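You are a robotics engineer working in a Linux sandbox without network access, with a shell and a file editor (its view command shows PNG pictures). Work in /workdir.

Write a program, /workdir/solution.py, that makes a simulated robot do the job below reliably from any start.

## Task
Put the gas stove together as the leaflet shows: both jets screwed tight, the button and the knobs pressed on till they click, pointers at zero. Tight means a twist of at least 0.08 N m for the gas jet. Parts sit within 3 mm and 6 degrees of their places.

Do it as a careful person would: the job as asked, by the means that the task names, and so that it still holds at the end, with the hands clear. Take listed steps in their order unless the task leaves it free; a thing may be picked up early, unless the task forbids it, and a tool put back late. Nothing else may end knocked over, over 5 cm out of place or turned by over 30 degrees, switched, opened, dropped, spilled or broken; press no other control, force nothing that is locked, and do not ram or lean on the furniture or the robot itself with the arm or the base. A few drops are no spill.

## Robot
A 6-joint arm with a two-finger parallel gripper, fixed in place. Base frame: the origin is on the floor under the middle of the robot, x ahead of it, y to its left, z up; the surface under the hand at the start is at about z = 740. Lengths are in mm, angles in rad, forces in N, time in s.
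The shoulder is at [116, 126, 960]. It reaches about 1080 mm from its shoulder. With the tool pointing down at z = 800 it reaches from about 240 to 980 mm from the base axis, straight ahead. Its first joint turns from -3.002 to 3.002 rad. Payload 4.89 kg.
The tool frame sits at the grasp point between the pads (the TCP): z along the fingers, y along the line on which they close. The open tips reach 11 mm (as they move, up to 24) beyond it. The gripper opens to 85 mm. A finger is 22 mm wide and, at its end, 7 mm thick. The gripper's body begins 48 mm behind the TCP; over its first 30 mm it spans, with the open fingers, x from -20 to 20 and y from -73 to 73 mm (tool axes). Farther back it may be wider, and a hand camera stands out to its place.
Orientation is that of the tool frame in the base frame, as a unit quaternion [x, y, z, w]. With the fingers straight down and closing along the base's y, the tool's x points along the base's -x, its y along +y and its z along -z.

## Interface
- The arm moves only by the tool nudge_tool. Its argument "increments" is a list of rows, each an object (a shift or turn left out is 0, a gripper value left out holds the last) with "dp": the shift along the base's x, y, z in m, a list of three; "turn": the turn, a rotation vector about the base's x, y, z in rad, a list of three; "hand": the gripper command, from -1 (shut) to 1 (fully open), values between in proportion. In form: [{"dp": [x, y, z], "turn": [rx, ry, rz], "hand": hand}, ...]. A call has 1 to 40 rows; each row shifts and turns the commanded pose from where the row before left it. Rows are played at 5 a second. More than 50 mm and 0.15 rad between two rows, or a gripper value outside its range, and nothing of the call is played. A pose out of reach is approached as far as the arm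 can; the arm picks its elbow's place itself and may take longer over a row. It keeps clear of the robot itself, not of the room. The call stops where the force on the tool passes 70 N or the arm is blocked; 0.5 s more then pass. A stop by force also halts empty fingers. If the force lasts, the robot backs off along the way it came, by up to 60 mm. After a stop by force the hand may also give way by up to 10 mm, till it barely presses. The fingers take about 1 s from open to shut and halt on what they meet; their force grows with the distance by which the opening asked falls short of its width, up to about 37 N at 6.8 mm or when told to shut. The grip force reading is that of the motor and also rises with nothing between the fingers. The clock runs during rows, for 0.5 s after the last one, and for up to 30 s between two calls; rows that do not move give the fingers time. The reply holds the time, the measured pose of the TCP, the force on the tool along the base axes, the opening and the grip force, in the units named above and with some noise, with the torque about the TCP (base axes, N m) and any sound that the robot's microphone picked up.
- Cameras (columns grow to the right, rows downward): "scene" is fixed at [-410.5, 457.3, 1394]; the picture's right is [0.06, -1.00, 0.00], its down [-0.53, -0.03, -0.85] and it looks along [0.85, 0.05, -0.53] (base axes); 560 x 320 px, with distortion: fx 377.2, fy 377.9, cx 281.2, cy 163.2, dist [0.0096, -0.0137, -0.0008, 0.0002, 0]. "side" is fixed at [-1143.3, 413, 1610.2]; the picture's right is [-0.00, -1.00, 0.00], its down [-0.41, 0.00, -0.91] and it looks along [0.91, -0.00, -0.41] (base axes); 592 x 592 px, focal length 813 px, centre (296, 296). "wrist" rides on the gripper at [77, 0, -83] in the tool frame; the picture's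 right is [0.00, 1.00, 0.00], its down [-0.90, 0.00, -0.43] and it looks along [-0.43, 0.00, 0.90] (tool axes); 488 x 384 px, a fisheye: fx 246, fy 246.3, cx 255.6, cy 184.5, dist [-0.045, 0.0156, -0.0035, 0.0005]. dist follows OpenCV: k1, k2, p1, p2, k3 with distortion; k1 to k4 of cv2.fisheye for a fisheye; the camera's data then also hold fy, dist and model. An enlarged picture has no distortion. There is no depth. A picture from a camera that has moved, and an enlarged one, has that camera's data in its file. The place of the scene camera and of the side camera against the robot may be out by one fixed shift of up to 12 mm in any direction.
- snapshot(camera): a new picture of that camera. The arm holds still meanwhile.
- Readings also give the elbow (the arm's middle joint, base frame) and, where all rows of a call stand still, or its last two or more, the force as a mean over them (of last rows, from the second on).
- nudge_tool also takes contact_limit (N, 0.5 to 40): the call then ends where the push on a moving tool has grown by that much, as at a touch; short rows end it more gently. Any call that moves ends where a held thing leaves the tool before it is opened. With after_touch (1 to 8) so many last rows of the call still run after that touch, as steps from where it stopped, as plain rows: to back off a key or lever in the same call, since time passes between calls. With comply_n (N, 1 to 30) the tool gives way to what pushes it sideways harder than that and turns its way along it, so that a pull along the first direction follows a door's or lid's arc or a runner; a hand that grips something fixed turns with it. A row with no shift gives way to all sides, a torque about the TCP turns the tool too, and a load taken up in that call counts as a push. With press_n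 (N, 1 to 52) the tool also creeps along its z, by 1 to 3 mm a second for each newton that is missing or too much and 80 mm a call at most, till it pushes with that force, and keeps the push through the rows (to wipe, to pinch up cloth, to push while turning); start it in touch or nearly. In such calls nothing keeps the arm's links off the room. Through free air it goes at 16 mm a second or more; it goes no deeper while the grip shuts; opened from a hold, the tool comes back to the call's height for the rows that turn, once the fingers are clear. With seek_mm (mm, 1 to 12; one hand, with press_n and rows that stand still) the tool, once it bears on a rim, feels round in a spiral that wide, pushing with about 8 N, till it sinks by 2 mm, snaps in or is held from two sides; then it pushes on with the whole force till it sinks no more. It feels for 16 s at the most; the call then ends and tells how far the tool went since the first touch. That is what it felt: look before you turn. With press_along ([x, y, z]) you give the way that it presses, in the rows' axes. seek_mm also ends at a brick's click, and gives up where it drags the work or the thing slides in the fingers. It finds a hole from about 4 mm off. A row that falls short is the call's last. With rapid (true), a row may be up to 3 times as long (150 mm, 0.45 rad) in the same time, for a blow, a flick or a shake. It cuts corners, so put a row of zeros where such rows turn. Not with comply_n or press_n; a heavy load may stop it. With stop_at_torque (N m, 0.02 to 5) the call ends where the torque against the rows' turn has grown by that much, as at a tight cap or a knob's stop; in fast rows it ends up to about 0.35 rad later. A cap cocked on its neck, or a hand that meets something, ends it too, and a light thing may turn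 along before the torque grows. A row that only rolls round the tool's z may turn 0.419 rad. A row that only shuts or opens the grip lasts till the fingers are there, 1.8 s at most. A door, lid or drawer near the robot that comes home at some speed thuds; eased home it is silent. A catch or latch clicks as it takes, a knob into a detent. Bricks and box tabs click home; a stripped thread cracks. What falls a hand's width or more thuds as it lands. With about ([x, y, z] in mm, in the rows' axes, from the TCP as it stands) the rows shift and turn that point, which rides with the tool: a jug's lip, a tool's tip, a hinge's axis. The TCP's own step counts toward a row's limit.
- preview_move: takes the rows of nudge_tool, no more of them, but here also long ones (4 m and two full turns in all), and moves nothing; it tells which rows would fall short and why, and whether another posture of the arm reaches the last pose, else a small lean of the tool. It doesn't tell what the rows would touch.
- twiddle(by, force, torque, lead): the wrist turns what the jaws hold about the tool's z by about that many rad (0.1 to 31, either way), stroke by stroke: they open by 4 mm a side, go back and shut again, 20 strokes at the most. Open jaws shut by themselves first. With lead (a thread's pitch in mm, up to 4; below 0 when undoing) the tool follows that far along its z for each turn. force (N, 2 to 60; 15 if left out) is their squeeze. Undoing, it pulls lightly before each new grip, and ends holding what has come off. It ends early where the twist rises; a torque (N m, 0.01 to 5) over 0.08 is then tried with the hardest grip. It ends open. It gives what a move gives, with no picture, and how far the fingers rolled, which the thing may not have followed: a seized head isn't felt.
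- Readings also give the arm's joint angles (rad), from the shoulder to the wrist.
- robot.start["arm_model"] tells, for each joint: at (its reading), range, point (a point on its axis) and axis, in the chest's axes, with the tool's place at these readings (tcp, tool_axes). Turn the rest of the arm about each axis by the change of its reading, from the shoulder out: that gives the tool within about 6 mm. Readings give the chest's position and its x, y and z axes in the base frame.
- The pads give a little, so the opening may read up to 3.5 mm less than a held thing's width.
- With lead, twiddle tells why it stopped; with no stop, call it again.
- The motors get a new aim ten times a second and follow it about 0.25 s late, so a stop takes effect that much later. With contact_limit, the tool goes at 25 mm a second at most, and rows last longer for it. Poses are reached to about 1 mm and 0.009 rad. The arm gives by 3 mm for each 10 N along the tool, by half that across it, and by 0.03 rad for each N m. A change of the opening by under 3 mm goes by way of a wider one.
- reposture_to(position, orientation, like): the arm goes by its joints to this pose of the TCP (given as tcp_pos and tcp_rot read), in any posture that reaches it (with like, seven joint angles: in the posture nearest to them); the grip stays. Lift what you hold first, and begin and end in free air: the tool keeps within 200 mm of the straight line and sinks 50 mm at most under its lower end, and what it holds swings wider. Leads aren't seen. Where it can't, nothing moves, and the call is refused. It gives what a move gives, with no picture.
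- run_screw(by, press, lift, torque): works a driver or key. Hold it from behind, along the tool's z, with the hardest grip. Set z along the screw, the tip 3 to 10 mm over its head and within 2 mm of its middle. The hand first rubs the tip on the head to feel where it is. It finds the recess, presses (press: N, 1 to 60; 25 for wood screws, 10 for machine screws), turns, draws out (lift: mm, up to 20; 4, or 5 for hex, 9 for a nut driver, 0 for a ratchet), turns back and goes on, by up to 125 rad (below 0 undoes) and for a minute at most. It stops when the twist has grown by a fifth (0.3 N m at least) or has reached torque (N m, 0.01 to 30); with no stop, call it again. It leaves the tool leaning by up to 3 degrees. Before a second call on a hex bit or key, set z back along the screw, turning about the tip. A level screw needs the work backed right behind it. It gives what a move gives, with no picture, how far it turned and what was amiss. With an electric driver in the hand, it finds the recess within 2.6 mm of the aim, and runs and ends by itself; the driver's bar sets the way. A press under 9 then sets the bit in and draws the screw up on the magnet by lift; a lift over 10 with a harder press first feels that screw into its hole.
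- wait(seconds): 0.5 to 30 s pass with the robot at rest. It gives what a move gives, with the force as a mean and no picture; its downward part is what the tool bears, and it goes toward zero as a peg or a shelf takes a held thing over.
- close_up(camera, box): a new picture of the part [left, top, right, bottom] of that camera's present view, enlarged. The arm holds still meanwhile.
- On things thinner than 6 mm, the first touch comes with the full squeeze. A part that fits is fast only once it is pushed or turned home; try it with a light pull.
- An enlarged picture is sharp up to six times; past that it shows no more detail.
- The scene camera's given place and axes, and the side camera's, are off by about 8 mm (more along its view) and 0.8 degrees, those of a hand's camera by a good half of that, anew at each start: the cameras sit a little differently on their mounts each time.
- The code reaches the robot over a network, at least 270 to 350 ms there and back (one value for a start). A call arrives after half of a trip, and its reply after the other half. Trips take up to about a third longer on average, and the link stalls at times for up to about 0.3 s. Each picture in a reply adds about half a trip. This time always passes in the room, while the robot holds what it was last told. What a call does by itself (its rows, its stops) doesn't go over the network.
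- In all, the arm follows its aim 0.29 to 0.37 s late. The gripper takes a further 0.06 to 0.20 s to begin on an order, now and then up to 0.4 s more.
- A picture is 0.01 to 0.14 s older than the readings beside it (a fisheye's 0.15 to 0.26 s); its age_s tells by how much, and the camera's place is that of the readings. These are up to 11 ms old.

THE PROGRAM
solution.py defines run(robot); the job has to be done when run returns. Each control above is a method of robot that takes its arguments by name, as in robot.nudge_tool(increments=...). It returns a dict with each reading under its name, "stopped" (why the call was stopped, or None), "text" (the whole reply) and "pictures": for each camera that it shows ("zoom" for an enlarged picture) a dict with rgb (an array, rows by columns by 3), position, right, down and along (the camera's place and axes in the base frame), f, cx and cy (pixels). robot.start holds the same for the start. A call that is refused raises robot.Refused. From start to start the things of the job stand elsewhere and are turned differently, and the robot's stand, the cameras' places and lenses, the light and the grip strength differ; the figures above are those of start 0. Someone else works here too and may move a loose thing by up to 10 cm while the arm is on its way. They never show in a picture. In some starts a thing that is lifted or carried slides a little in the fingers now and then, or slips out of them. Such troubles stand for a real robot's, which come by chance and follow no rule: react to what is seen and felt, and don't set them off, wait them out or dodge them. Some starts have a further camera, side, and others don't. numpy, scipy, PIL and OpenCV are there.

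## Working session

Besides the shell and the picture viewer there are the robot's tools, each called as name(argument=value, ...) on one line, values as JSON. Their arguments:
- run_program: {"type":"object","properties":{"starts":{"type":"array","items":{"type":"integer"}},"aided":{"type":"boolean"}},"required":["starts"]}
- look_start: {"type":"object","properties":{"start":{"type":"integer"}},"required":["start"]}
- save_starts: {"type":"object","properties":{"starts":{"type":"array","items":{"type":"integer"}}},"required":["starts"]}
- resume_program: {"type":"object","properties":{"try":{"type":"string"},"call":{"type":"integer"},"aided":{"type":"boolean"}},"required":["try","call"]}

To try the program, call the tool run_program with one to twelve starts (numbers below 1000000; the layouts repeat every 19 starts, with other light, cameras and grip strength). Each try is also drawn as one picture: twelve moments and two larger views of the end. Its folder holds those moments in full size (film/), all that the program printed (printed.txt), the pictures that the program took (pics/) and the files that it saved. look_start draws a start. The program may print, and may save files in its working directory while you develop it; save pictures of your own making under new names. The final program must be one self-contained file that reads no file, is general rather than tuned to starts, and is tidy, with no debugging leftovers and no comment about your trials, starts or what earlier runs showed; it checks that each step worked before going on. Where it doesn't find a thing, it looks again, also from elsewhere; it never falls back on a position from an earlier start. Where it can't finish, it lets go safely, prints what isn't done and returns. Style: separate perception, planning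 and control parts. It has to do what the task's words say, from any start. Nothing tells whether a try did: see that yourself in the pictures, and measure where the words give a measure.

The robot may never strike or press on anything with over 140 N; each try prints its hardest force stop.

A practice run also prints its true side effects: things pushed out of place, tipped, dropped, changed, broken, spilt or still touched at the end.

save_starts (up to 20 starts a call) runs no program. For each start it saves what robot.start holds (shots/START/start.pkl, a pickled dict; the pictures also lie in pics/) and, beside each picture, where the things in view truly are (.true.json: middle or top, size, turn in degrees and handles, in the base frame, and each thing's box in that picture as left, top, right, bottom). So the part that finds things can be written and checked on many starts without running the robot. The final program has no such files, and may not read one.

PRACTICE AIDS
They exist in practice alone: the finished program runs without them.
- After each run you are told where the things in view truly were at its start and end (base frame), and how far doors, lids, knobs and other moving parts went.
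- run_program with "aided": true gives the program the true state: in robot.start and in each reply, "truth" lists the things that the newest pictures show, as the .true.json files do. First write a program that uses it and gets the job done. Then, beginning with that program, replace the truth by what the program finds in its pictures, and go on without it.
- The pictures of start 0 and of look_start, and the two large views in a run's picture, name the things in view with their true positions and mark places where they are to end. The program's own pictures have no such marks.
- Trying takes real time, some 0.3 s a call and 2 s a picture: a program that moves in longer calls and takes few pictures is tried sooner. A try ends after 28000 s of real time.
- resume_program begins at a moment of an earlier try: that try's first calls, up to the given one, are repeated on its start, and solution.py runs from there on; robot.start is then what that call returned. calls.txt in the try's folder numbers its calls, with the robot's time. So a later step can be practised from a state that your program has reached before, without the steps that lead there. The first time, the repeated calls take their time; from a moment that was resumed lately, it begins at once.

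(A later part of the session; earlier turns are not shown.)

```bash
cd /workdir && cat src/p5_plan.py src/p6_ctrl.py
```

```text
# ======================================================================================
# Planning
# ======================================================================================

SPARE = 6           # gap between each open finger and the part
HOVER = 80          # height over a grip from which the part is looked at
ROLL_LIMIT = 2.95


def raised(pose, height):
    return shift(z=height) @ pose


def tip_reach(opening):
    """How far the fingertips stand beyond the TCP."""
    return np.interp(opening, [0, 16, 30, 44, 58, 70, 85], [24, 24.2, 23.6, 22, 19.4, 16.4, 11.1])


@lru_cache(maxsize=None)
def hand_balls(opening):
    """Balls (x, y, z, radius) that cover the hand in the tool's frame."""
    tip, half = tip_reach(opening), opening / 2
    finger = [(x, half + 6, tip - up, 7) for x in (-6, 6) for up in (7, 20)]
    finger += [(0, half + 17, tip - 45, 17), (0, half / 2 + 40, -55, 17), (0, half / 2 + 40, -82, 17),
               (0, 20, -70, 22)]
    body = [(0, 0, z, 41) for z in (-125, -175, -225, -265)] + [(-42, 0, -95, 20), (83, 0, -96, 21)]
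    return np.array(finger + [(x, -y, z, radius) for x, y, z, radius in finger] + body)


def part_balls(kind, pose):
    """Balls that cover the underside of a part at that pose."""
    if kind in BARS:
        spots = [(x, 0, z) for x in (-70, 70) for z in (7, 45, 85)] + [(x, 0, 85) for x in (-35, 0, 35)]
    else:
        spots = np.r_[max(1, kind.radius - 7) * outward(np.arange(12) * np.pi / 6), [[0, 0, 0]]] + 7 * UP
    return np.c_[apply(pose, spots), np.full(len(spots), 7)]


def grip_on(kind, yaw, along, across, lean):
    """The tool's pose in a part's frame."""
    tips = max(kind.tips, kind.floor + 11 * abs(np.sin(lean)))
    return turn(z=yaw) @ shift(along, across, tips) @ DOWN @ turn(y=lean) @ shift(z=-tip_reach(kind.width))


# spare: reach left over; room: how much farther the upper arm may lean back before it nears the robot's body;
# swing and roll: the first and the last joint; balls cover the wrist.
Posture = namedtuple("Posture", "spare room swing roll balls")


class Reach:
    """The arm's kinematics, with the elbow up."""

    def __init__(self, start):
        model = start["arm_model"]
        points, axes = np.array(model["point"]) + start["chest position"], np.array(model["axis"])
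        tcp = np.array(model["tcp"]) + start["chest position"]

        def off_axis(point, joint):
            return np.linalg.norm(np.cross(point - points[joint], axes[joint]))

        self.base = points[0]
        self.upper, self.lower = off_axis(points[3], 1), off_axis(points[4], 3)
        self.hand = off_axis(tcp, 5)
        wrist = tcp - self.hand * axes[6]
        self.aside, self.link = (wrist - self.base) @ axes[1], off_axis(wrist, 4)

    def solve(self, tool):
        along, ahead = tool[:3, 2], -tool[:3, 0]
        wrist = tool[:3, 3] - self.hand * along
        x, y, _ = wrist - self.base
        swing = np.arctan2(y, x) - np.arcsin(min(1, self.aside / np.hypot(x, y)))
        left = np.array([-np.sin(swing), np.cos(swing), 0])
        link = unit(np.cross(along, left))
        joint = wrist - self.link * link
        span = np.linalg.norm(joint - self.aside * left - self.base)
        bend = np.arccos(min(1, (self.upper ** 2 + span ** 2 - self.lower ** 2) / (2 * self.upper * span)))
        lean_back = np.arcsin((joint - self.base)[2] / span) + bend - np.pi / 2
        return Posture(spare=self.upper + self.lower - span,
                       room=np.interp(swing, [0.15, 0.45], [0.5, 0.22]) - lean_back,
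                       swing=swing, roll=np.arctan2(np.cross(link, ahead) @ along, link @ ahead),
                       balls=np.c_[joint - np.outer([-15, 65, 145], left), [42, 42, 42]])

    def within(self, tool, spare=20):
        """The pose, moved towards or away from the base until the arm can hold it."""
        out = unit((tool[:3, 3] - self.base) * [1, 1, 0])
        for _ in range(60):
            posture = self.solve(tool)
            if posture.spare >= spare and posture.room >= 0:
                break
            tool = shift(*out * (5 if posture.room < 0 else -5)) @ tool
        return tool

    def between(self, start, goal):
        """A function from 0..1 to the poses on the way, and the way's length and angle."""
        yaws = [yaw_of(pose @ DOWN) for pose in (start, goal)]
        leans = [rotvec(pose @ DOWN @ turn(z=-yaw)) for pose, yaw in zip((start, goal), yaws)]
        first, last = self.solve(start), self.solve(goal)
        spin = wrap(last.swing - first.swing) - (last.roll - first.roll)
        spin += wrap(yaws[1] - yaws[0] - spin)
        way, tilt = goal[:3, 3] - start[:3, 3], leans[1] - leans[0]

        def pose(share):
            return shift(*start[:3, 3] + share * way) @ turn(*leans[0] + share * tilt) \
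                @ turn(z=yaws[0] + share * spin) @ DOWN
        return pose, np.linalg.norm(way), abs(spin) + np.linalg.norm(tilt)


def block(pose, half, radius, height):
    """An obstacle: an upright box with round corners whose top is that high over the pose."""
    return np.r_[pose[:2, 3], yaw_of(pose), half, radius, pose[2, 3] + height]


def distances(blocks, points):
    """From each point to the nearest block."""
    x, y, yaw, half_x, half_y, radius, top = np.array(blocks).T
    dx, dy = points[..., :1] - x, points[..., 1:2] - y
    along = abs(dx * np.cos(yaw) + dy * np.sin(yaw)) - half_x
    across = abs(dy * np.cos(yaw) - dx * np.sin(yaw)) - half_y
    beside = np.hypot(np.maximum(along, 0), np.maximum(across, 0)) - radius
    beside += np.minimum(np.maximum(along, across), 0)
    above = points[..., 2:] - top
    outside = np.hypot(np.maximum(beside, 0), np.maximum(above, 0))
    return (outside + np.minimum(np.maximum(beside, above), 0)).min(-1)


@dataclass
class World:
    """What is known of the scene, and the choices that depend on it."""
    reach: Reach
    table: np.ndarray = None        # on the table under the stove, x away from the robot
    stove: np.ndarray = None
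    leaflet: tuple = None
    rims: list = field(default_factory=list)
    racks: list = field(default_factory=list)
    loose: list = field(default_factory=list)
    seated: list = field(default_factory=list)      # kinds and places on the stove

    def home(self, kind, place):
        return self.stove @ place @ shift(z=kind.seat)

    def note_racks(self):
        racks = [block(part.pose, (95, 30), 0, 22) for part in self.loose if part.kind in BARS]
        self.racks = racks + [old for old in self.racks if all(np.hypot(*(old - new)[:2]) > 15 for new in racks)]

    def stove_block(self):
        return block(self.stove @ STOVE_MIDDLE, STOVE_HALF, 0, 0)

    def leaflet_blocks(self):
        if self.leaflet is None:
            return []
        frame, half, run = self.leaflet
        return [block(frame @ shift(y=run * height + 40), (half, 40), 0, height + 10) for height in range(0, 310, 20)]

    def blocks(self, but=None):
        """All obstacles, leaving out round ones and bars whose middle is under the pose but."""
        things = [(part.kind, part.pose) for part in self.loose]
        things += [(kind, self.home(kind, place)) for kind, place in self.seated]
        blocks = [block(pose, (kind.half_length, 0), kind.radius, kind.height) for kind, pose in things]
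        blocks += [block(self.stove @ at, (9.3, 6.3), 0, 12) for at in SOCKETS]
        blocks += [block(self.stove @ at, (0, 0), 11, 24) for at in (LEFT, RIGHT)]
        blocks += [block(self.stove @ at, (0, 0), 7, 16) for at in SPINDLES]
        blocks = [one for one in blocks if but is None or np.linalg.norm(one[:2] - but[:2, 3]) > 6]
        blocks += [block(self.table, (2000, 2000), 0, 0), self.stove_block()]
        return blocks + self.racks + self.leaflet_blocks()

    def inside_rims(self, points, rims=slice(None)):
        return np.min([limit - points @ normal for normal, limit in self.rims[rims]] + [0 * points[..., 0] + 999], 0)

    def is_free(self, points):
        """Whether a loose part could stand at those points of the table."""
        free = (distances([self.stove_block()], points) > 4) & (self.inside_rims(points) > -20)
        if self.leaflet is not None:
            across, behind, _ = np.moveaxis(apply(inverse(self.leaflet[0]), points), -1, 0)
            free &= (behind < -4) | (abs(across) > self.leaflet[1] + 0.25 * behind)
        return free

    def balls(self, tool, opening, load=None):
        balls = hand_balls(opening) if load is None else np.r_[hand_balls(opening), load]
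        return np.r_[np.c_[apply(tool, balls[:, :3]), balls[:, 3]], self.reach.solve(tool).balls]

    def overhang(self, balls):
        """How near each ball comes to what may stand beyond the table's two ends."""
        return self.inside_rims(balls[:, :3], slice(0, 3, 2)) - balls[:, 3]

    def cost(self, tool, opening, blocks, lift):
        """How awkward it is to work at that pose and to rise by lift from it."""
        low, high = self.reach.solve(tool), self.reach.solve(raised(tool, lift))
        spare, roll = min(low.spare, high.spare), low.roll
        if spare < 8 or high.room < 0 or abs(roll) > ROLL_LIMIT:
            return np.inf
        balls = self.balls(tool, opening)
        gaps = np.r_[distances(blocks, balls[:, :3]) - balls[:, 3], self.overhang(balls).min()]
        margins = np.r_[np.where(balls[:, 3] < 10, 8, 18), 18]
        return (np.maximum(0, margins - gaps) ** 2).sum() + 3 * max(0, 20 - spare) + roll ** 2

    def seating(self, kind, held, home, roll=None):
        """The cost and the turn about its axis with which the held part best goes to its home."""
        blocks = self.blocks(but=home)
        choices = []
        for yaw in 2 * np.pi * np.arange(kind.stances) / kind.stances:
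            tool = home @ turn(z=yaw) @ inverse(held)
            cost = self.cost(tool, kind.width + 2 * SPARE, blocks, kind.lead + 40)
            if roll is not None:
                cost += 30 * (self.reach.solve(tool).roll - roll) ** 2
            choices.append((cost, yaw))
        return min(choices)

    def grasp(self, part, home, tool):
        """The best pose of the tool to take the part with, or None if it is out of reach."""
        kind, blocks = part.kind, self.blocks(but=part.pose)
        roll = self.reach.solve(tool).roll
        choices = []
        for (yaw, along, across), lean in product(kind.grips, np.arange(-6, 7) * 0.08):
            pose = part.pose @ grip_on(kind, yaw, along, across, lean)
            cost = self.cost(pose, kind.width + 2 * SPARE, blocks, 115 if kind in BARS else HOVER)
            if cost < np.inf:
                cost += (1500 if kind is JET else 400) * abs(lean) + abs(along) / 2
                choices.append((cost + 2 * abs(self.reach.solve(pose).roll - roll), pose))
        best = np.inf, None
        for cost, pose in sorted(choices, key=lambda choice: choice[0])[:40]:
            if cost < best[0]:
                cost += self.seating(kind, inverse(pose) @ part.pose, home)[0]
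                best = (cost, pose) if cost < best[0] else best
        return best[1]

    def free_spot(self, kind):
        """A roomy place on the table, in easy reach."""
        points = apply(self.table, lattice(400, 20, *np.eye(3)[:2]))
        blocks = [one for one in self.blocks() if one[-1] > self.table[2, 3] + 1]
        room = np.minimum(distances(blocks, points), self.inside_rims(points) - 40)
        away = np.linalg.norm((points - self.reach.base)[:, :2], axis=1)
        return shift(*points[np.argmax(np.minimum(room, kind.radius + 70) - abs(away - 520) / 10)])

    def is_clear(self, tool, opening, load=None, margin=15):
        balls = self.balls(tool, opening, load)
        return (distances(self.blocks(), balls[:, :3]) - balls[:, 3]).min() > margin

    def route(self, start, goal, opening, load=None):
        """Waypoints that lead over all obstacles: up, across and down."""
        def poses(a, b):
            pose, length, angle = self.reach.between(a, b)
            return [pose(share) for share in np.linspace(0, 1, int(2 + length / 20 + angle / 0.15))]

        def overhang(tool):
            return min(0, self.overhang(self.balls(tool, opening, load)).min() - 10)

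        def inwards(pose):
            return shift(*120 * unit((self.table - pose)[:3, 3] * [1, 1, 0])) @ pose

        for level in max(start[2, 3], goal[2, 3]) + np.arange(0, 300, 15):
            way = [self.reach.within(raised(pose, level - pose[2, 3]), 8) for pose in (start, goal)]
            tightest = min(poses(*way), key=lambda pose: self.reach.solve(pose).room)
            if min(map(overhang, poses(*way))) < min(map(overhang, way)) - 3:
                way[1:1] = map(inwards, way)
            elif self.reach.solve(tightest).room < -0.02:
                way.insert(1, self.reach.within(tightest, 8))
            if all(self.is_clear(pose, opening, load) for a, b in zip(way, way[1:]) for pose in poses(a, b)):
                break
        return way + [goal]


# ======================================================================================
# Control
# ======================================================================================

OPEN = 85
TABLE_GUESS = 740
GIVE = 0.3          # mm that the arm gives along the tool for each N


class Setback(Exception):
    """A step did not work and may be tried again."""


class Arm:
    """Moves the arm. Rows build on the commanded pose, so that is kept as aim."""

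    def __init__(self, robot):
        self.robot, self.reach = robot, Reach(robot.start)
        self.read(robot.start)
        self.aim, self.rests = self.pose, 0
        self.opening = OPEN

    def read(self, reply):
        self.reply, self.width = reply, reply["width"]
        self.force = np.array(reply.get("mean force", reply["wrist_force"]), float)
        self.pose = shift(*reply["tcp_pos"])
        self.pose[:3, :3] = Rotation.from_quat(reply["tcp_rot"]).as_matrix()

    def resync(self):
        self.aim, self.rests = self.pose, 1

    def rows(self, poses):
        return [dict(dp=list((after - before)[:3, 3] / 1000), turn=list(rotvec(after @ inverse(before))))
                for before, after in zip([self.aim, *poses], poses)]

    def play(self, poses, opening=None, **options):
        """Goes through the poses, one for each row. Tells whether all were played."""
        for first in range(0, len(poses), 40):
            rows = self.rows(poses[first:first + 40])
            if opening is not None:
                self.opening = min(opening, OPEN)
                rows[0]["hand"] = self.opening / (OPEN / 2) - 1
            self.read(self.robot.nudge_tool(increments=rows, **options))
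            if self.reply["stopped"] or "out of reach" in self.reply["text"]:
                self.resync()
                return False
            self.aim = poses[first:first + 40][-1]
        return True

    def stretch(self, start, goal, step):
        """Poses from start to goal that set off and arrive gently."""
        pose, length, angle = self.reach.between(start, goal)
        count = int(np.ceil(max(length / step, angle / 0.14) - 1e-3))
        if count == 0:
            return []
        speeds = np.minimum(np.minimum(np.arange(count + 2), np.arange(count + 2)[::-1]) + 0.5, 2)
        return [pose(share) for share in np.cumsum(speeds) / speeds.sum()]

    def move(self, *goals, step=47, opening=None, settle=False):
        """Moves through free air."""
        poses = [pose for a, b in zip([self.aim, *goals], goals) for pose in self.stretch(a, b, step)]
        if not self.play(poses + [goals[-1]] * (3 if settle else 1), opening):
            raise Setback("the move ended early: " + (self.reply["stopped"] or "out of reach"))
        if settle and np.linalg.norm((self.pose - self.aim)[:3, 3]) > 1.5:
            self.play([self.aim] * 2)
            self.rests = self.rests or 1
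        if settle and self.rests:
            self.rests += 1
            error = self.pose @ inverse(self.aim)
            self.aim = shift(*self.aim[:3, 3] + (self.pose - self.aim)[:3, 3] / self.rests) \
                @ turn(*rotvec(error) / self.rests) @ shift(*-self.aim[:3, 3]) @ self.aim

    def lower(self, distance, limit, step):
        """Goes straight down until something pushes back. Tells whether it did."""
        start, count = self.aim, int(np.ceil(distance / step))
        poses = [raised(start, -distance * (k + 1) / count) for k in range(count)]
        if self.play(poses, contact_limit=limit):
            return False
        self.aim = raised(start, (self.pose - start)[2, 3])
        return True

    def press(self, force, rows=3, seek=None):
        """Pushes straight down; with seek it feels round for the hole."""
        options = dict(seek_mm=seek) if seek else {}
        self.play([self.aim] * rows, press_n=force, press_along=[0, 0, -1], **options)
        self.resync()
        self.aim = raised(self.aim, -GIVE * max(0, self.force[2]))

    def grip(self, opening):
        self.play([self.aim], opening)


class Eye:
    """The hand's camera."""

    def __init__(self, robot, arm):
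        self.robot, self.arm = robot, arm
        self.lens = robot.start["pictures"]["wrist"]
        self.mount = inverse(arm.pose) @ View(self.lens).pose
        self.error, self.bias = np.eye(4), np.zeros(3)

    def view(self, picture):
        return View(picture, self.error, self.bias)

    def whole(self):
        return self.view(self.robot.snapshot(camera="wrist")["pictures"]["wrist"])

    def close(self, point, size):
        """An enlarged picture of about size mm round that point."""
        lens = View(self.lens, inverse(View(self.lens).pose) @ self.arm.pose @ self.mount @ self.error)
        side = np.clip(lens.focal[0] * size / np.linalg.norm(point - lens.place), 82, 260)
        corner = np.clip(lens.project(point) - side / 2, 0, lens.size - side)
        box = [int(value) for value in (*corner, *corner + side)]
        return self.view(self.robot.close_up(camera="wrist", box=box)["pictures"]["zoom"])

    def aimed(self, place, target, yaw, ahead=0.15):
        """The tool pose with the camera at place that has target a little ahead of the fingers' direction."""
        sight = turn(z=yaw)[:3, :3] @ [np.sin(ahead), 0, -np.cos(ahead)]
        wanted = unit(target - place)
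        tilt = unit(np.cross(sight, wanted)) * np.arccos(np.clip(sight @ wanted, -1, 1))
        return shift(*place) @ turn(*tilt) @ turn(z=yaw) @ DOWN @ shift(*-self.mount[:3, 3])
```

```bash
cd /workdir && cat src/p7_job.py; cat dev/x_bars.py; cat dev/tail.py; cat dev/build.sh dev/sh.sh dev/pv.py dev/lib.py dev/ed.py
```

```text
class Job:
    """Finds the stove and its parts and does the leaflet's steps one after the other."""

    def __init__(self, robot):
        self.robot = robot
        self.arm = Arm(robot)
        self.eye = Eye(robot, self.arm)
        self.world = World(self.arm.reach)
        self.specks = None
        self.part = None        # the part in the hand, with the pose that it was taken from
        self.held = None        # its pose in the tool's frame

    # ------------------------------------------------------------ getting about

    def travel(self, goal, opening=None):
        load = None if self.part is None else part_balls(self.part.kind, self.held)
        span = max(opening or 0, self.arm.opening) if self.part is None else self.part.kind.width
        self.arm.move(*self.world.route(self.arm.aim, goal, span, load), opening=opening, settle=True)

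    def roll_to(self, point, roll):
        """The yaw of the tool that puts its last joint at roll over that point."""
        return self.arm.reach.solve(shift(*point) @ DOWN).swing - roll

    # ------------------------------------------------------------ looking round

    def spot_the_stove(self):
        """The rough pose of the stove's middle, from the scene camera or else from a sweep of the hand."""
        plan = Plan(shift(z=TABLE_GUESS + STOVE_HEIGHT), (1100, 1100), 8)
        mark, middle = spot_stove(View(self.robot.start["pictures"]["scene"]), plan)
        high = raised(self.arm.aim, TABLE_GUESS + 360 - self.arm.aim[2, 3])
        self.arm.move(high, opening=OPEN, settle=True)
        for swing in (0, 0.5, -0.5, 1, -1, 1.5, -1.5):
            if mark > 0.4:
                return middle
            self.arm.move(*[turn(z=swing * share) @ high for share in (0.5, 1)], settle=True)
            views = self.eye.whole(), View(self.robot.snapshot(camera="scene")["pictures"]["scene"])
            mark, middle = max((spot_stove(view, plan) for view in views), key=lambda found: found[0])
        raise Setback("the stove is nowhere to be seen")

    def overview(self):
        """Pictures of the whole table from high above."""
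        table, views = self.world.table, []
        for near, side in ((1, -1), (1, 0), (1, 1), (0, 1), (0, 0), (0, -1)):
            target = apply(table, (150 - 350 * near, 390 * side, 0))
            place = apply(table, (30 - 270 * near, 190 * side, 440))
            for _ in range(3):
                tool = self.eye.aimed(place, target, yaw_of(table))
                place = place + (self.arm.reach.within(tool, 30) - tool)[:3, 3]
            self.travel(self.arm.reach.within(self.eye.aimed(place, target, yaw_of(table))), OPEN)
            views += [self.eye.whole(), self.eye.close(target, 0.9 * np.linalg.norm(target - place))]
        return views

    def study_stove(self, middle):
        """Looks at the stove from many sides, to find the camera's true mount and the stove's pose."""
        pictures, tools = [], []
        for along, roll, lean_x, lean_y, distance in (
                (0, 0, -0.1, 0, 380), (-60, 0, -0.45, 0.2, 230), (60, 0, 0.1, -0.2, 230),
                (0, -1.1, 0.1, 0.3, 270), (-70, -2.2, -0.15, 0, 210), (60, -2.2, -0.45, -0.1, 300),
                (60, -0.7, -0.3, -0.35, 220), (0, 1.1, 0.1, -0.3, 320), (70, 2.2, -0.15, 0, 210),
                (-60, 1.6, -0.4, 0.3, 230)):
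            target = apply(middle, (along, 0, 0))
            yaw = self.roll_to(target, roll)
            for upright in (1, 0.5, 0):
                place = target + distance * unit(apply(turn(z=yaw), (lean_x * upright, lean_y * upright, 1)))
                tool = self.eye.aimed(place, target, yaw)
                posture = self.arm.reach.solve(tool)
                if posture.spare > 15 and posture.room > 0 and self.world.is_clear(tool, OPEN, margin=35):
                    self.travel(tool, OPEN)
                    pictures.append(self.eye.close(target, max(190, distance * 0.85)).picture)
                    tools.append(self.arm.pose)
                    break
        self.eye.mount, self.eye.bias = fit_mount(pictures, tools)
        found = calibrate([View(picture, bias=self.eye.bias) for picture in pictures], middle)
        if found is None or found[2] > 0.5:
            raise Setback("the pictures of the stove don't agree")
        self.eye.error, specks, _ = found
        middle = raised(middle, specks[0, 2] - middle[2, 3])
        stove, quality = fit_stove([self.eye.view(picture) for picture in pictures], middle)
        if quality < 0.45:
            raise Setback("the stove's sockets are not where they should be")
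        self.set_stove(stove)
        self.specks = apply(inverse(stove), specks)

    def set_stove(self, stove):
        x, y, z = (stove @ STOVE_MIDDLE)[:3, 3]
        self.world.stove = stove
        self.world.table = shift(x, y, z - STOVE_HEIGHT) @ turn(z=np.arctan2(y, x))

    def prepare(self):
        world = self.world
        middle = self.spot_the_stove()
        self.set_stove(middle @ inverse(STOVE_MIDDLE))
        views = self.overview()
        plan = Plan(middle, (320, 320), 4)
        middle = max((spot_stove(view, plan) for view in views[2::6]), key=lambda found: found[0])[1]
        self.set_stove(middle @ inverse(STOVE_MIDDLE))
        world.leaflet = find_leaflet(views, world.table)
        self.study_stove(middle)
        views = [self.eye.view(view.picture) for view in views]
        world.leaflet = find_leaflet(views, world.table) or world.leaflet
        world.rims = find_rims(views, world.table)
        self.take_stock(views)

    def take_stock(self, views):
        """Finds the parts that are still to go on."""
        world = self.world
        wanted = [kind for kind, _ in STEPS[len(world.seated):]]
        known = [part for part in world.loose if part.sure]
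        world.loose = find_parts(views, world.table, world.is_free, wanted)
        for part, old in product(world.loose, known):
            if LOOKALIKE.get(part.kind) is old.kind and np.linalg.norm((part.pose - old.pose)[:2, 3]) < 6:
                part.kind = old.kind
        world.note_racks()

    # ------------------------------------------------------------ taking a part

    def inspect(self, part, home):
        """Measures the part from close by. Tells whether it is there, and puts its kind right."""
        kind, world = part.kind, self.world
        middle = apply(part.pose, (0, 0, kind.height * 0.6))
        if kind in BARS:
            across = part.pose[:3, 1] * np.sign(part.pose[:3, 1] @ (world.table - part.pose)[:3, 3])
            place = middle + 150 * across + 260 * UP
            yaw = np.arctan2(*-across[1::-1])
            yaw += np.clip(wrap(self.roll_to(place, 0) - yaw), -0.8, 0.8)
            self.travel(self.arm.reach.within(self.eye.aimed(place, middle, yaw, 0.4)), OPEN)
        else:
            tool = world.grasp(part, home, self.arm.aim)
            if tool is None:
                raise Setback(f"the {kind.name} is out of reach")
            self.travel(raised(tool, HOVER), OPEN)
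        views = [self.eye.close(middle, 2 * (kind.radius + kind.half_length) + 45)]
        kinds = (JET, BUTTON) if kind in (JET, BUTTON) else (kind,)
        (pose, quality), kind = max(((fit_standing(one, views, part.pose, 10), one) for one in kinds),
                                    key=lambda found: found[0][1])
        if quality < 0.4:
            return False
        part.kind = BARS[int(notch_on_top(views, pose) < 0)] if kind in BARS else kind
        part.pose, part.sure = pose, True
        return True

    def find(self, kind, home):
        """A loose part of that kind, freshly measured."""
        world = self.world
        for _ in range(3):
            while True:
                choices = [part for part in world.loose if part.kind is kind] or \
                          [part for part in world.loose if part.kind is LOOKALIKE.get(kind) and not part.sure]
                if not choices:
                    break
                part = min(choices, key=lambda part: np.linalg.norm((part.pose - home)[:2, 3]))
                if not self.inspect(part, home):
                    print(f"the {kind.name} is not where it was seen")
                    break
                if part.kind is kind:
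                    return part
            self.take_stock(self.overview())
        raise Setback(f"no {kind.name} stands on the table")

    def take(self, kind, home):
        arm, world = self.arm, self.world
        part = self.find(kind, home)
        tool = world.grasp(part, home, arm.aim)
        if tool is None:
            raise Setback(f"the {kind.name} is out of reach")
        opening, above = kind.width + 2 * SPARE, kind.height - kind.tips + 8
        arm.move(*world.route(arm.aim, raised(tool, HOVER), OPEN), raised(tool, above), opening=opening)
        if arm.lower(above, 5, 4):
            arm.move(raised(tool, HOVER))
            raise Setback(f"the fingers met something on their way to the {kind.name}")
        arm.grip(0)
        if not self.grips(kind):
            arm.grip(opening)
            arm.move(raised(tool, HOVER))
            raise Setback(f"the fingers did not shut on the {kind.name}")
        world.loose.remove(part)
        self.part, self.held = part, inverse(arm.pose) @ part.pose
        self.held[1, 3] = (inverse(tool) @ part.pose)[1, 3]
        arm.move(raised(arm.aim, 30), step=12)

    def grips(self, kind):
        return kind.width - 4 < self.arm.width < kind.width + 2.5

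    # ------------------------------------------------------------ putting it on

    def check_stove(self):
        """Makes sure that the stove has stayed in its place, or follows it."""
        ahead = apply(self.arm.pose, (60, 0, 40))
        stove = follow_stove(self.eye.close(ahead, 200), self.world.stove, self.specks)
        if stove is not None:
            self.set_stove(stove)

    def check_hold(self):
        """Measures how the part lies in the fingers."""
        kind, tool = self.part.kind, self.arm.pose
        if not self.grips(kind):
            raise Setback(f"the {kind.name} has slipped out of the fingers")
        middle = apply(tool @ self.held, (0, 0, kind.height / 2))
        view = self.eye.close(middle, 2 * (kind.radius + kind.half_length) + 25)
        held, quality = fit_held(kind, view, tool, self.held)
        if kind not in BARS and quality > 0.3:
            self.held = held

    def height_over(self, home):
        return (self.arm.pose @ self.held - home)[2, 3]

    def let_go(self):
        """Opens the fingers without a push on the part, and rises."""
        arm, kind = self.arm, self.part.kind
        if arm.force[2] > 2:
            arm.play([raised(arm.aim, GIVE * (arm.force[2] - 1))])
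        arm.grip(kind.width + 2 * SPARE)
        self.part = None
        arm.move(raised(arm.aim, kind.height - kind.tips + 6), step=8)

    def insert(self, home):
        """Brings the held part down into its home, feeling for it if need be."""
        arm, kind = self.arm, self.part.kind
        tool = home @ inverse(self.held)
        arm.move(raised(tool, kind.lead + 4), step=20, settle=True)
        arm.lower(kind.lead + 6.5, 3, 1.5)
        if kind is JET:
            arm.press(5, 5)
            if self.height_over(home) > 5.5:
                arm.press(6, seek=2)
            if self.height_over(home) > 5.5:
                raise Setback("the gas jet does not go onto its stud")
            return
        if self.height_over(home) > 1.3:
            arm.press(12 if kind in (KNOB, BUTTON) else 6, 5)
        if self.height_over(home) > 1.3:
            arm.press(12 if kind in (KNOB, BUTTON) else 8, seek=3)
        if self.height_over(home) > 1.8:
            raise Setback(f"the {kind.name} does not go home")

    def screw(self, home):
        """Starts the jet's thread without letting go, then turns it stroke by stroke until it is tight."""
        arm = self.arm
        axis = shift(*(arm.pose @ self.held)[:3, 3])
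        room = ROLL_LIMIT - arm.reach.solve(arm.pose).roll
        arm.play([axis @ turn(z=-angle) @ inverse(axis) @ arm.aim for angle in np.arange(0.14, room, 0.14)],
                 press_n=4, press_along=[0, 0, -1])
        arm.resync()
        arm.grip(JET.width + 8)
        centred = home @ grip_on(JET, self.roll_to(home[:3, 3], 0) - yaw_of(home), 0, 0, 0)
        arm.move(raised(centred, (arm.pose - centred)[2, 3]), settle=True)
        for _ in range(4):
            arm.read(self.robot.twiddle(by=31, force=20, torque=0.14, lead=1.0))
            arm.resync()
            if arm.reply["stopped"]:
                break
        if "torque asked" not in (arm.reply["stopped"] or ""):
            raise Setback("the gas jet does not get tight")

    def mount(self, kind, place):
        arm, world = self.arm, self.world
        self.take(kind, world.home(kind, place))
        yaw = world.seating(kind, self.held, world.home(kind, place), -2.6 if kind is JET else None)[1]
        self.travel(raised(world.home(kind, place) @ turn(z=yaw) @ inverse(self.held), kind.lead + 30))
        self.check_stove()
        self.check_hold()
        home = world.home(kind, place)
        self.insert(home @ turn(z=yaw))
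        if kind is JET:
            self.screw(home)
        self.let_go()
        arm.move(arm.reach.within(raised(arm.aim, 60), 8), opening=OPEN, settle=True)
        view = self.eye.close(apply(home, (0, 0, kind.height / 2)), 2 * (kind.radius + kind.half_length) + 40)
        fit_seated(kind, view, home)
        world.seated.append((kind, place))

    def run(self):
        self.prepare()
        for kind, place in STEPS:
            for _ in range(3):
                try:
                    self.mount(kind, place)
                    break
                except Setback as setback:
                    print(setback)
                    self.arm.play([self.arm.aim])
                    if self.part is not None:
                        self.let_go()
                        self.world.seated.append((kind, place))
                        break
            else:
                self.world.seated.append((kind, place))
        self.travel(self.eye.aimed(apply(self.world.table, (-100, 0, 380)), self.world.stove[:3, 3], yaw_of(self.world.table)), OPEN)
        self.eye.close(self.world.stove[:3, 3], 400)


def run(robot):
    Job(robot).run()

def run(robot):
    j=Job(robot); j.prepare(); arm,w=j.arm,j.world
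    arm.move(raised(arm.aim,1060-arm.aim[2,3]),opening=OPEN,settle=True)
    def err(home):
        e=inverse(home)@arm.pose@j.held
        return 'feet '+' '.join(str(apply(e,(x,0,0)).round(1)) for x in (-70.7,70.7))+' F '+str((home[:3,:3].T@arm.force).round(1))+' T '+str((home[:3,:3].T@arm.reply['wrist_torque']).round(2))
    for n,(kind,place) in enumerate(STEPS[10:14]):
        print('==',kind.name)
        j.take(kind,w.home(kind,place))
        home=w.home(kind,place)@turn(z=w.seating(kind,j.held,w.home(kind,place))[1])
        j.travel(raised(home@inverse(j.held),40))
        view=j.eye.close(apply(home,(0,0,60)),190)
        pitch=0
        if kind is UPPER_BAR:
            lean,q=fit_lean(view,home@turn(z=np.pi/2)); pitch=lean@home[:3,0]/78; print('lean',lean@home[:3,0],q)
        tool=lambda h,p=0: home@shift(z=h)@turn(y=p)@inverse(j.held)
        arm.move(tool(19+70*abs(pitch),pitch),step=20,settle=True); print(err(home))
        low=max(5,75*abs(pitch)+.5)
        poses=[tool(h,pitch) for h in np.arange(18+70*abs(pitch),low,-1.5)]+[tool(low*s,pitch*s) for s in (1,.8,.6,.4,.2,0)]+[tool(-1),tool(-2)]
        arm.play(poses,contact_limit=3); print(err(home))
        if j.height_over(home)>1.5:
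            arm.play([arm.aim]*8,press_n=4,press_along=[0,0,-1],comply_n=1); arm.resync(); print(err(home))
        if j.height_over(home)>1.5:
            arm.press(6,seek=2); print(err(home))
        if kind is LOWER_BAR and n==1:
            arm.play([shift(*home[:3,1]*1.5)@arm.aim]*3); print('bias',err(home))
        j.let_go()
        arm.move(arm.reach.within(raised(arm.aim,60),8),opening=OPEN,settle=True)
        view=j.eye.close(apply(home,(0,0,60)),190)
        lean,q=fit_lean(view,home); print('after',lean@home[:3,1],q)
        w.seated.append((kind,place))


# ---- practice only: logs every call
import pickle as _pk, time as _tm, traceback as _tb, builtins as _bi
_N=[0,0.0]
class _Log:
    def __init__(s, robot):
        s._r=robot; s._f=open('log.pkl','wb'); s.start=robot.start; s.Refused=robot.Refused; s._put('start',{},robot.start)
    def _put(s,name,k,r):
        q=dict(r); q['pictures']={c:{a:b for a,b in p.items() if a!='rgb'} for c,p in r.get('pictures',{}).items()}
        _pk.dump((name,k,q),s._f); s._f.flush(); _N[1]=r.get('time',_N[1])
    def __getattr__(s,name):
        def f(**k):
            r=getattr(s._r,name)(**k); _N[0]+=1; s._put(name,k,r)
            if r.get('stopped') or 'heard' in r or name=='twiddle' or 'press_n' in k:
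                print('     ',name,{a:b for a,b in k.items() if a not in('increments','press_along')},'z',r['tcp_pos'][2],'F',r['wrist_force'],'w',r['width'],'|',(r.get('stopped') or '')[:70],'|',r.get('heard',''))
            return r
        return f
_out=[None]
def print(*a):
    _bi.print(f'[{_N[0]} {_N[1]:.0f}s]',*a,file=_out[0],flush=True)
def _s(v):
    if isinstance(v,Kind): return v.name
    if isinstance(v,Part): return f'{v.kind.name}@{_s(v.pose)}'
    if isinstance(v,np.ndarray) and v.shape==(4,4):
        u=v if v[2,2]>0 else v@DOWN
        return '(%.1f %.1f %.1f y%.1f t%.1f)'%(*v[:3,3],np.degrees(yaw_of(u)),np.degrees(tilt_of(u)))
    if isinstance(v,(float,np.floating)): return '%.2f'%v
    if isinstance(v,(tuple,list)) and len(v)<20: return '['+' '.join(filter(None,map(_s,v)))+']'
    if isinstance(v,(bool,int,str,np.bool_,type(None))): return str(v)
    return ''
def _trace(owner,name,args=True,extra=None,before=False):
    g=globals(); f=getattr(owner,name,None) if owner else g.get(name)
    if f is None: return
    def w(*a,**k):
        if before: print('==',name,' '.join(filter(None,map(_s,a))))
        r=f(*a,**k)
        if not before: print(' ',name,' '.join(filter(None,map(_s,a))) if args else '','->',_s(r),extra(*a) if extra else '')
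        return r
    setattr(owner,name,w) if owner else g.__setitem__(name,w)
_trace(Job,'mount',before=True); _trace(Job,'overview',before=True)
_trace(Job,'take_stock',False,lambda j,*a:_s(j.world.loose)); _trace(Job,'study_stove',False,lambda j,*a:_s(j.world.stove)+' err '+_s(j.eye.error))
_trace(Job,'take',False,lambda j,*a:'w %.1f tool %s'%(j.arm.width,_s(j.arm.pose)))
_trace(Job,'insert',False,lambda j,h,*a:'over %.1f'%j.height_over(h))
for _n in ('fit_held','fit_seated','follow_stove','notch_on_top','fit_standing'): _trace(None,_n)
_run=run
def run(robot):
    _out[0]=open('out.txt','w')
    try: _run(_Log(robot))
    except Exception: print(_tb.format_exc()); _bi.print('CRASH')
#!/bin/sh
# build.sh [extra files]: joins the sources into solution.py
cd /workdir; cat src/p*.py "$@" > solution.py; python3 -c "import ast;ast.parse(open('solution.py').read())"; wc -l solution.py
#!/bin/sh
# sh.sh RUN from-pattern to-pattern
sed -e 's/stopped in row \([0-9]*\): the force on the tool.* |/T\1/' -e 's/stopped in row \([0-9]*\): it sank and bears.* |/SANK/' -e 's/nudge_tool//' -e 's/  */ /g' /workdir/runs/$1/out.txt | grep -v -e "\[\] (.*) 12 ->" -e take_stock | awk -v a="$2" -v b="$3" '$0~a{p=1} b!="" && $0~b{p=0} p' | cut -c1-${4:-150}
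# pv.py cols size run:call,call ...  -> pics/a.png (pictures by call number)
exec(open('/workdir/dev/lib.py').read())
ims=[]
for a in sys.argv[3:]:
    run,cs=a.split(':'); L=log(run)
    for c in cs.split(','):
        c=int(c)
        while not L[c][2].get('pictures'): c-=1
        p=list(L[c][2]['pictures'].values())[0]; im=cv2.imread(p['file']); im=(255*(im/255.)**.75).astype(np.uint8)
        cv2.putText(im,run[4:].replace('start','s')+':%d'%c,(3,22),0,0.8,(0,255,255),2); ims.append(im)
mont(ims,'/workdir/pics/a.png',int(sys.argv[1]),int(sys.argv[2]) or None)
import sys,pickle,json,time,glob,os; sys.path[:0]=['/workdir/dev','/workdir']
for f in sorted(glob.glob('/workdir/src/p*.py')): exec(compile(open(f).read(),f,'exec'))
from mont import mont
np.set_printoptions(suppress=True,linewidth=200)
def draw(view,shape,pose,zoom=1,col=(0,255,0),im=None):
    f=EdgeFit.__new__(EdgeFit); f.shape=shape
    if im is None: im=cv2.resize((255*(view.rgb/255)**.7).astype(np.uint8)[...,::-1],None,fx=zoom,fy=zoom,interpolation=cv2.INTER_CUBIC)
    _,px,n=f.visible(pose,view)
    for p in (px+.5)*zoom-.5: cv2.circle(im,tuple(int(round(v*16)) for v in p),16,col,-1,cv2.LINE_AA,4)
    return im
def log(run):
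    d=glob.glob(f'/workdir/runs/{run}')[0]; out=[]
    with open(d+'/log.pkl','rb') as f:
        while True:
            try: out.append(pickle.load(f))
            except EOFError: break
    files={}
    for j in sorted(glob.glob(d+'/pics/*.json')):
        if 'true' not in j: files.setdefault(j.split('_')[-1][:-5],[]).append(j[:-5]+'.png')
    n={c:0 for c in files}
    for name,k,r in out:
        for c,p in r.get('pictures',{}).items():
            p['file']=files[c][n[c]] if n[c]<len(files[c]) else None; n[c]+=1
    return out
def pic(p):
    p=dict(p); p['rgb']=cv2.imread(p['file'])[...,::-1].copy(); return p
def sub(f,a,b):
    f='/workdir/src/'+f if not f.startswith(('/','dev')) else f
    s=open(f).read(); assert s.count(a)>=1,(f,a); open(f,'w').write(s.replace(a,b))
def between(f,a,b,new):
    f='/workdir/src/'+f
    s=open(f).read(); i=s.index(a); j=s.index(b,i) if b else len(s); open(f,'w').write(s[:i]+new+s[j:])
```

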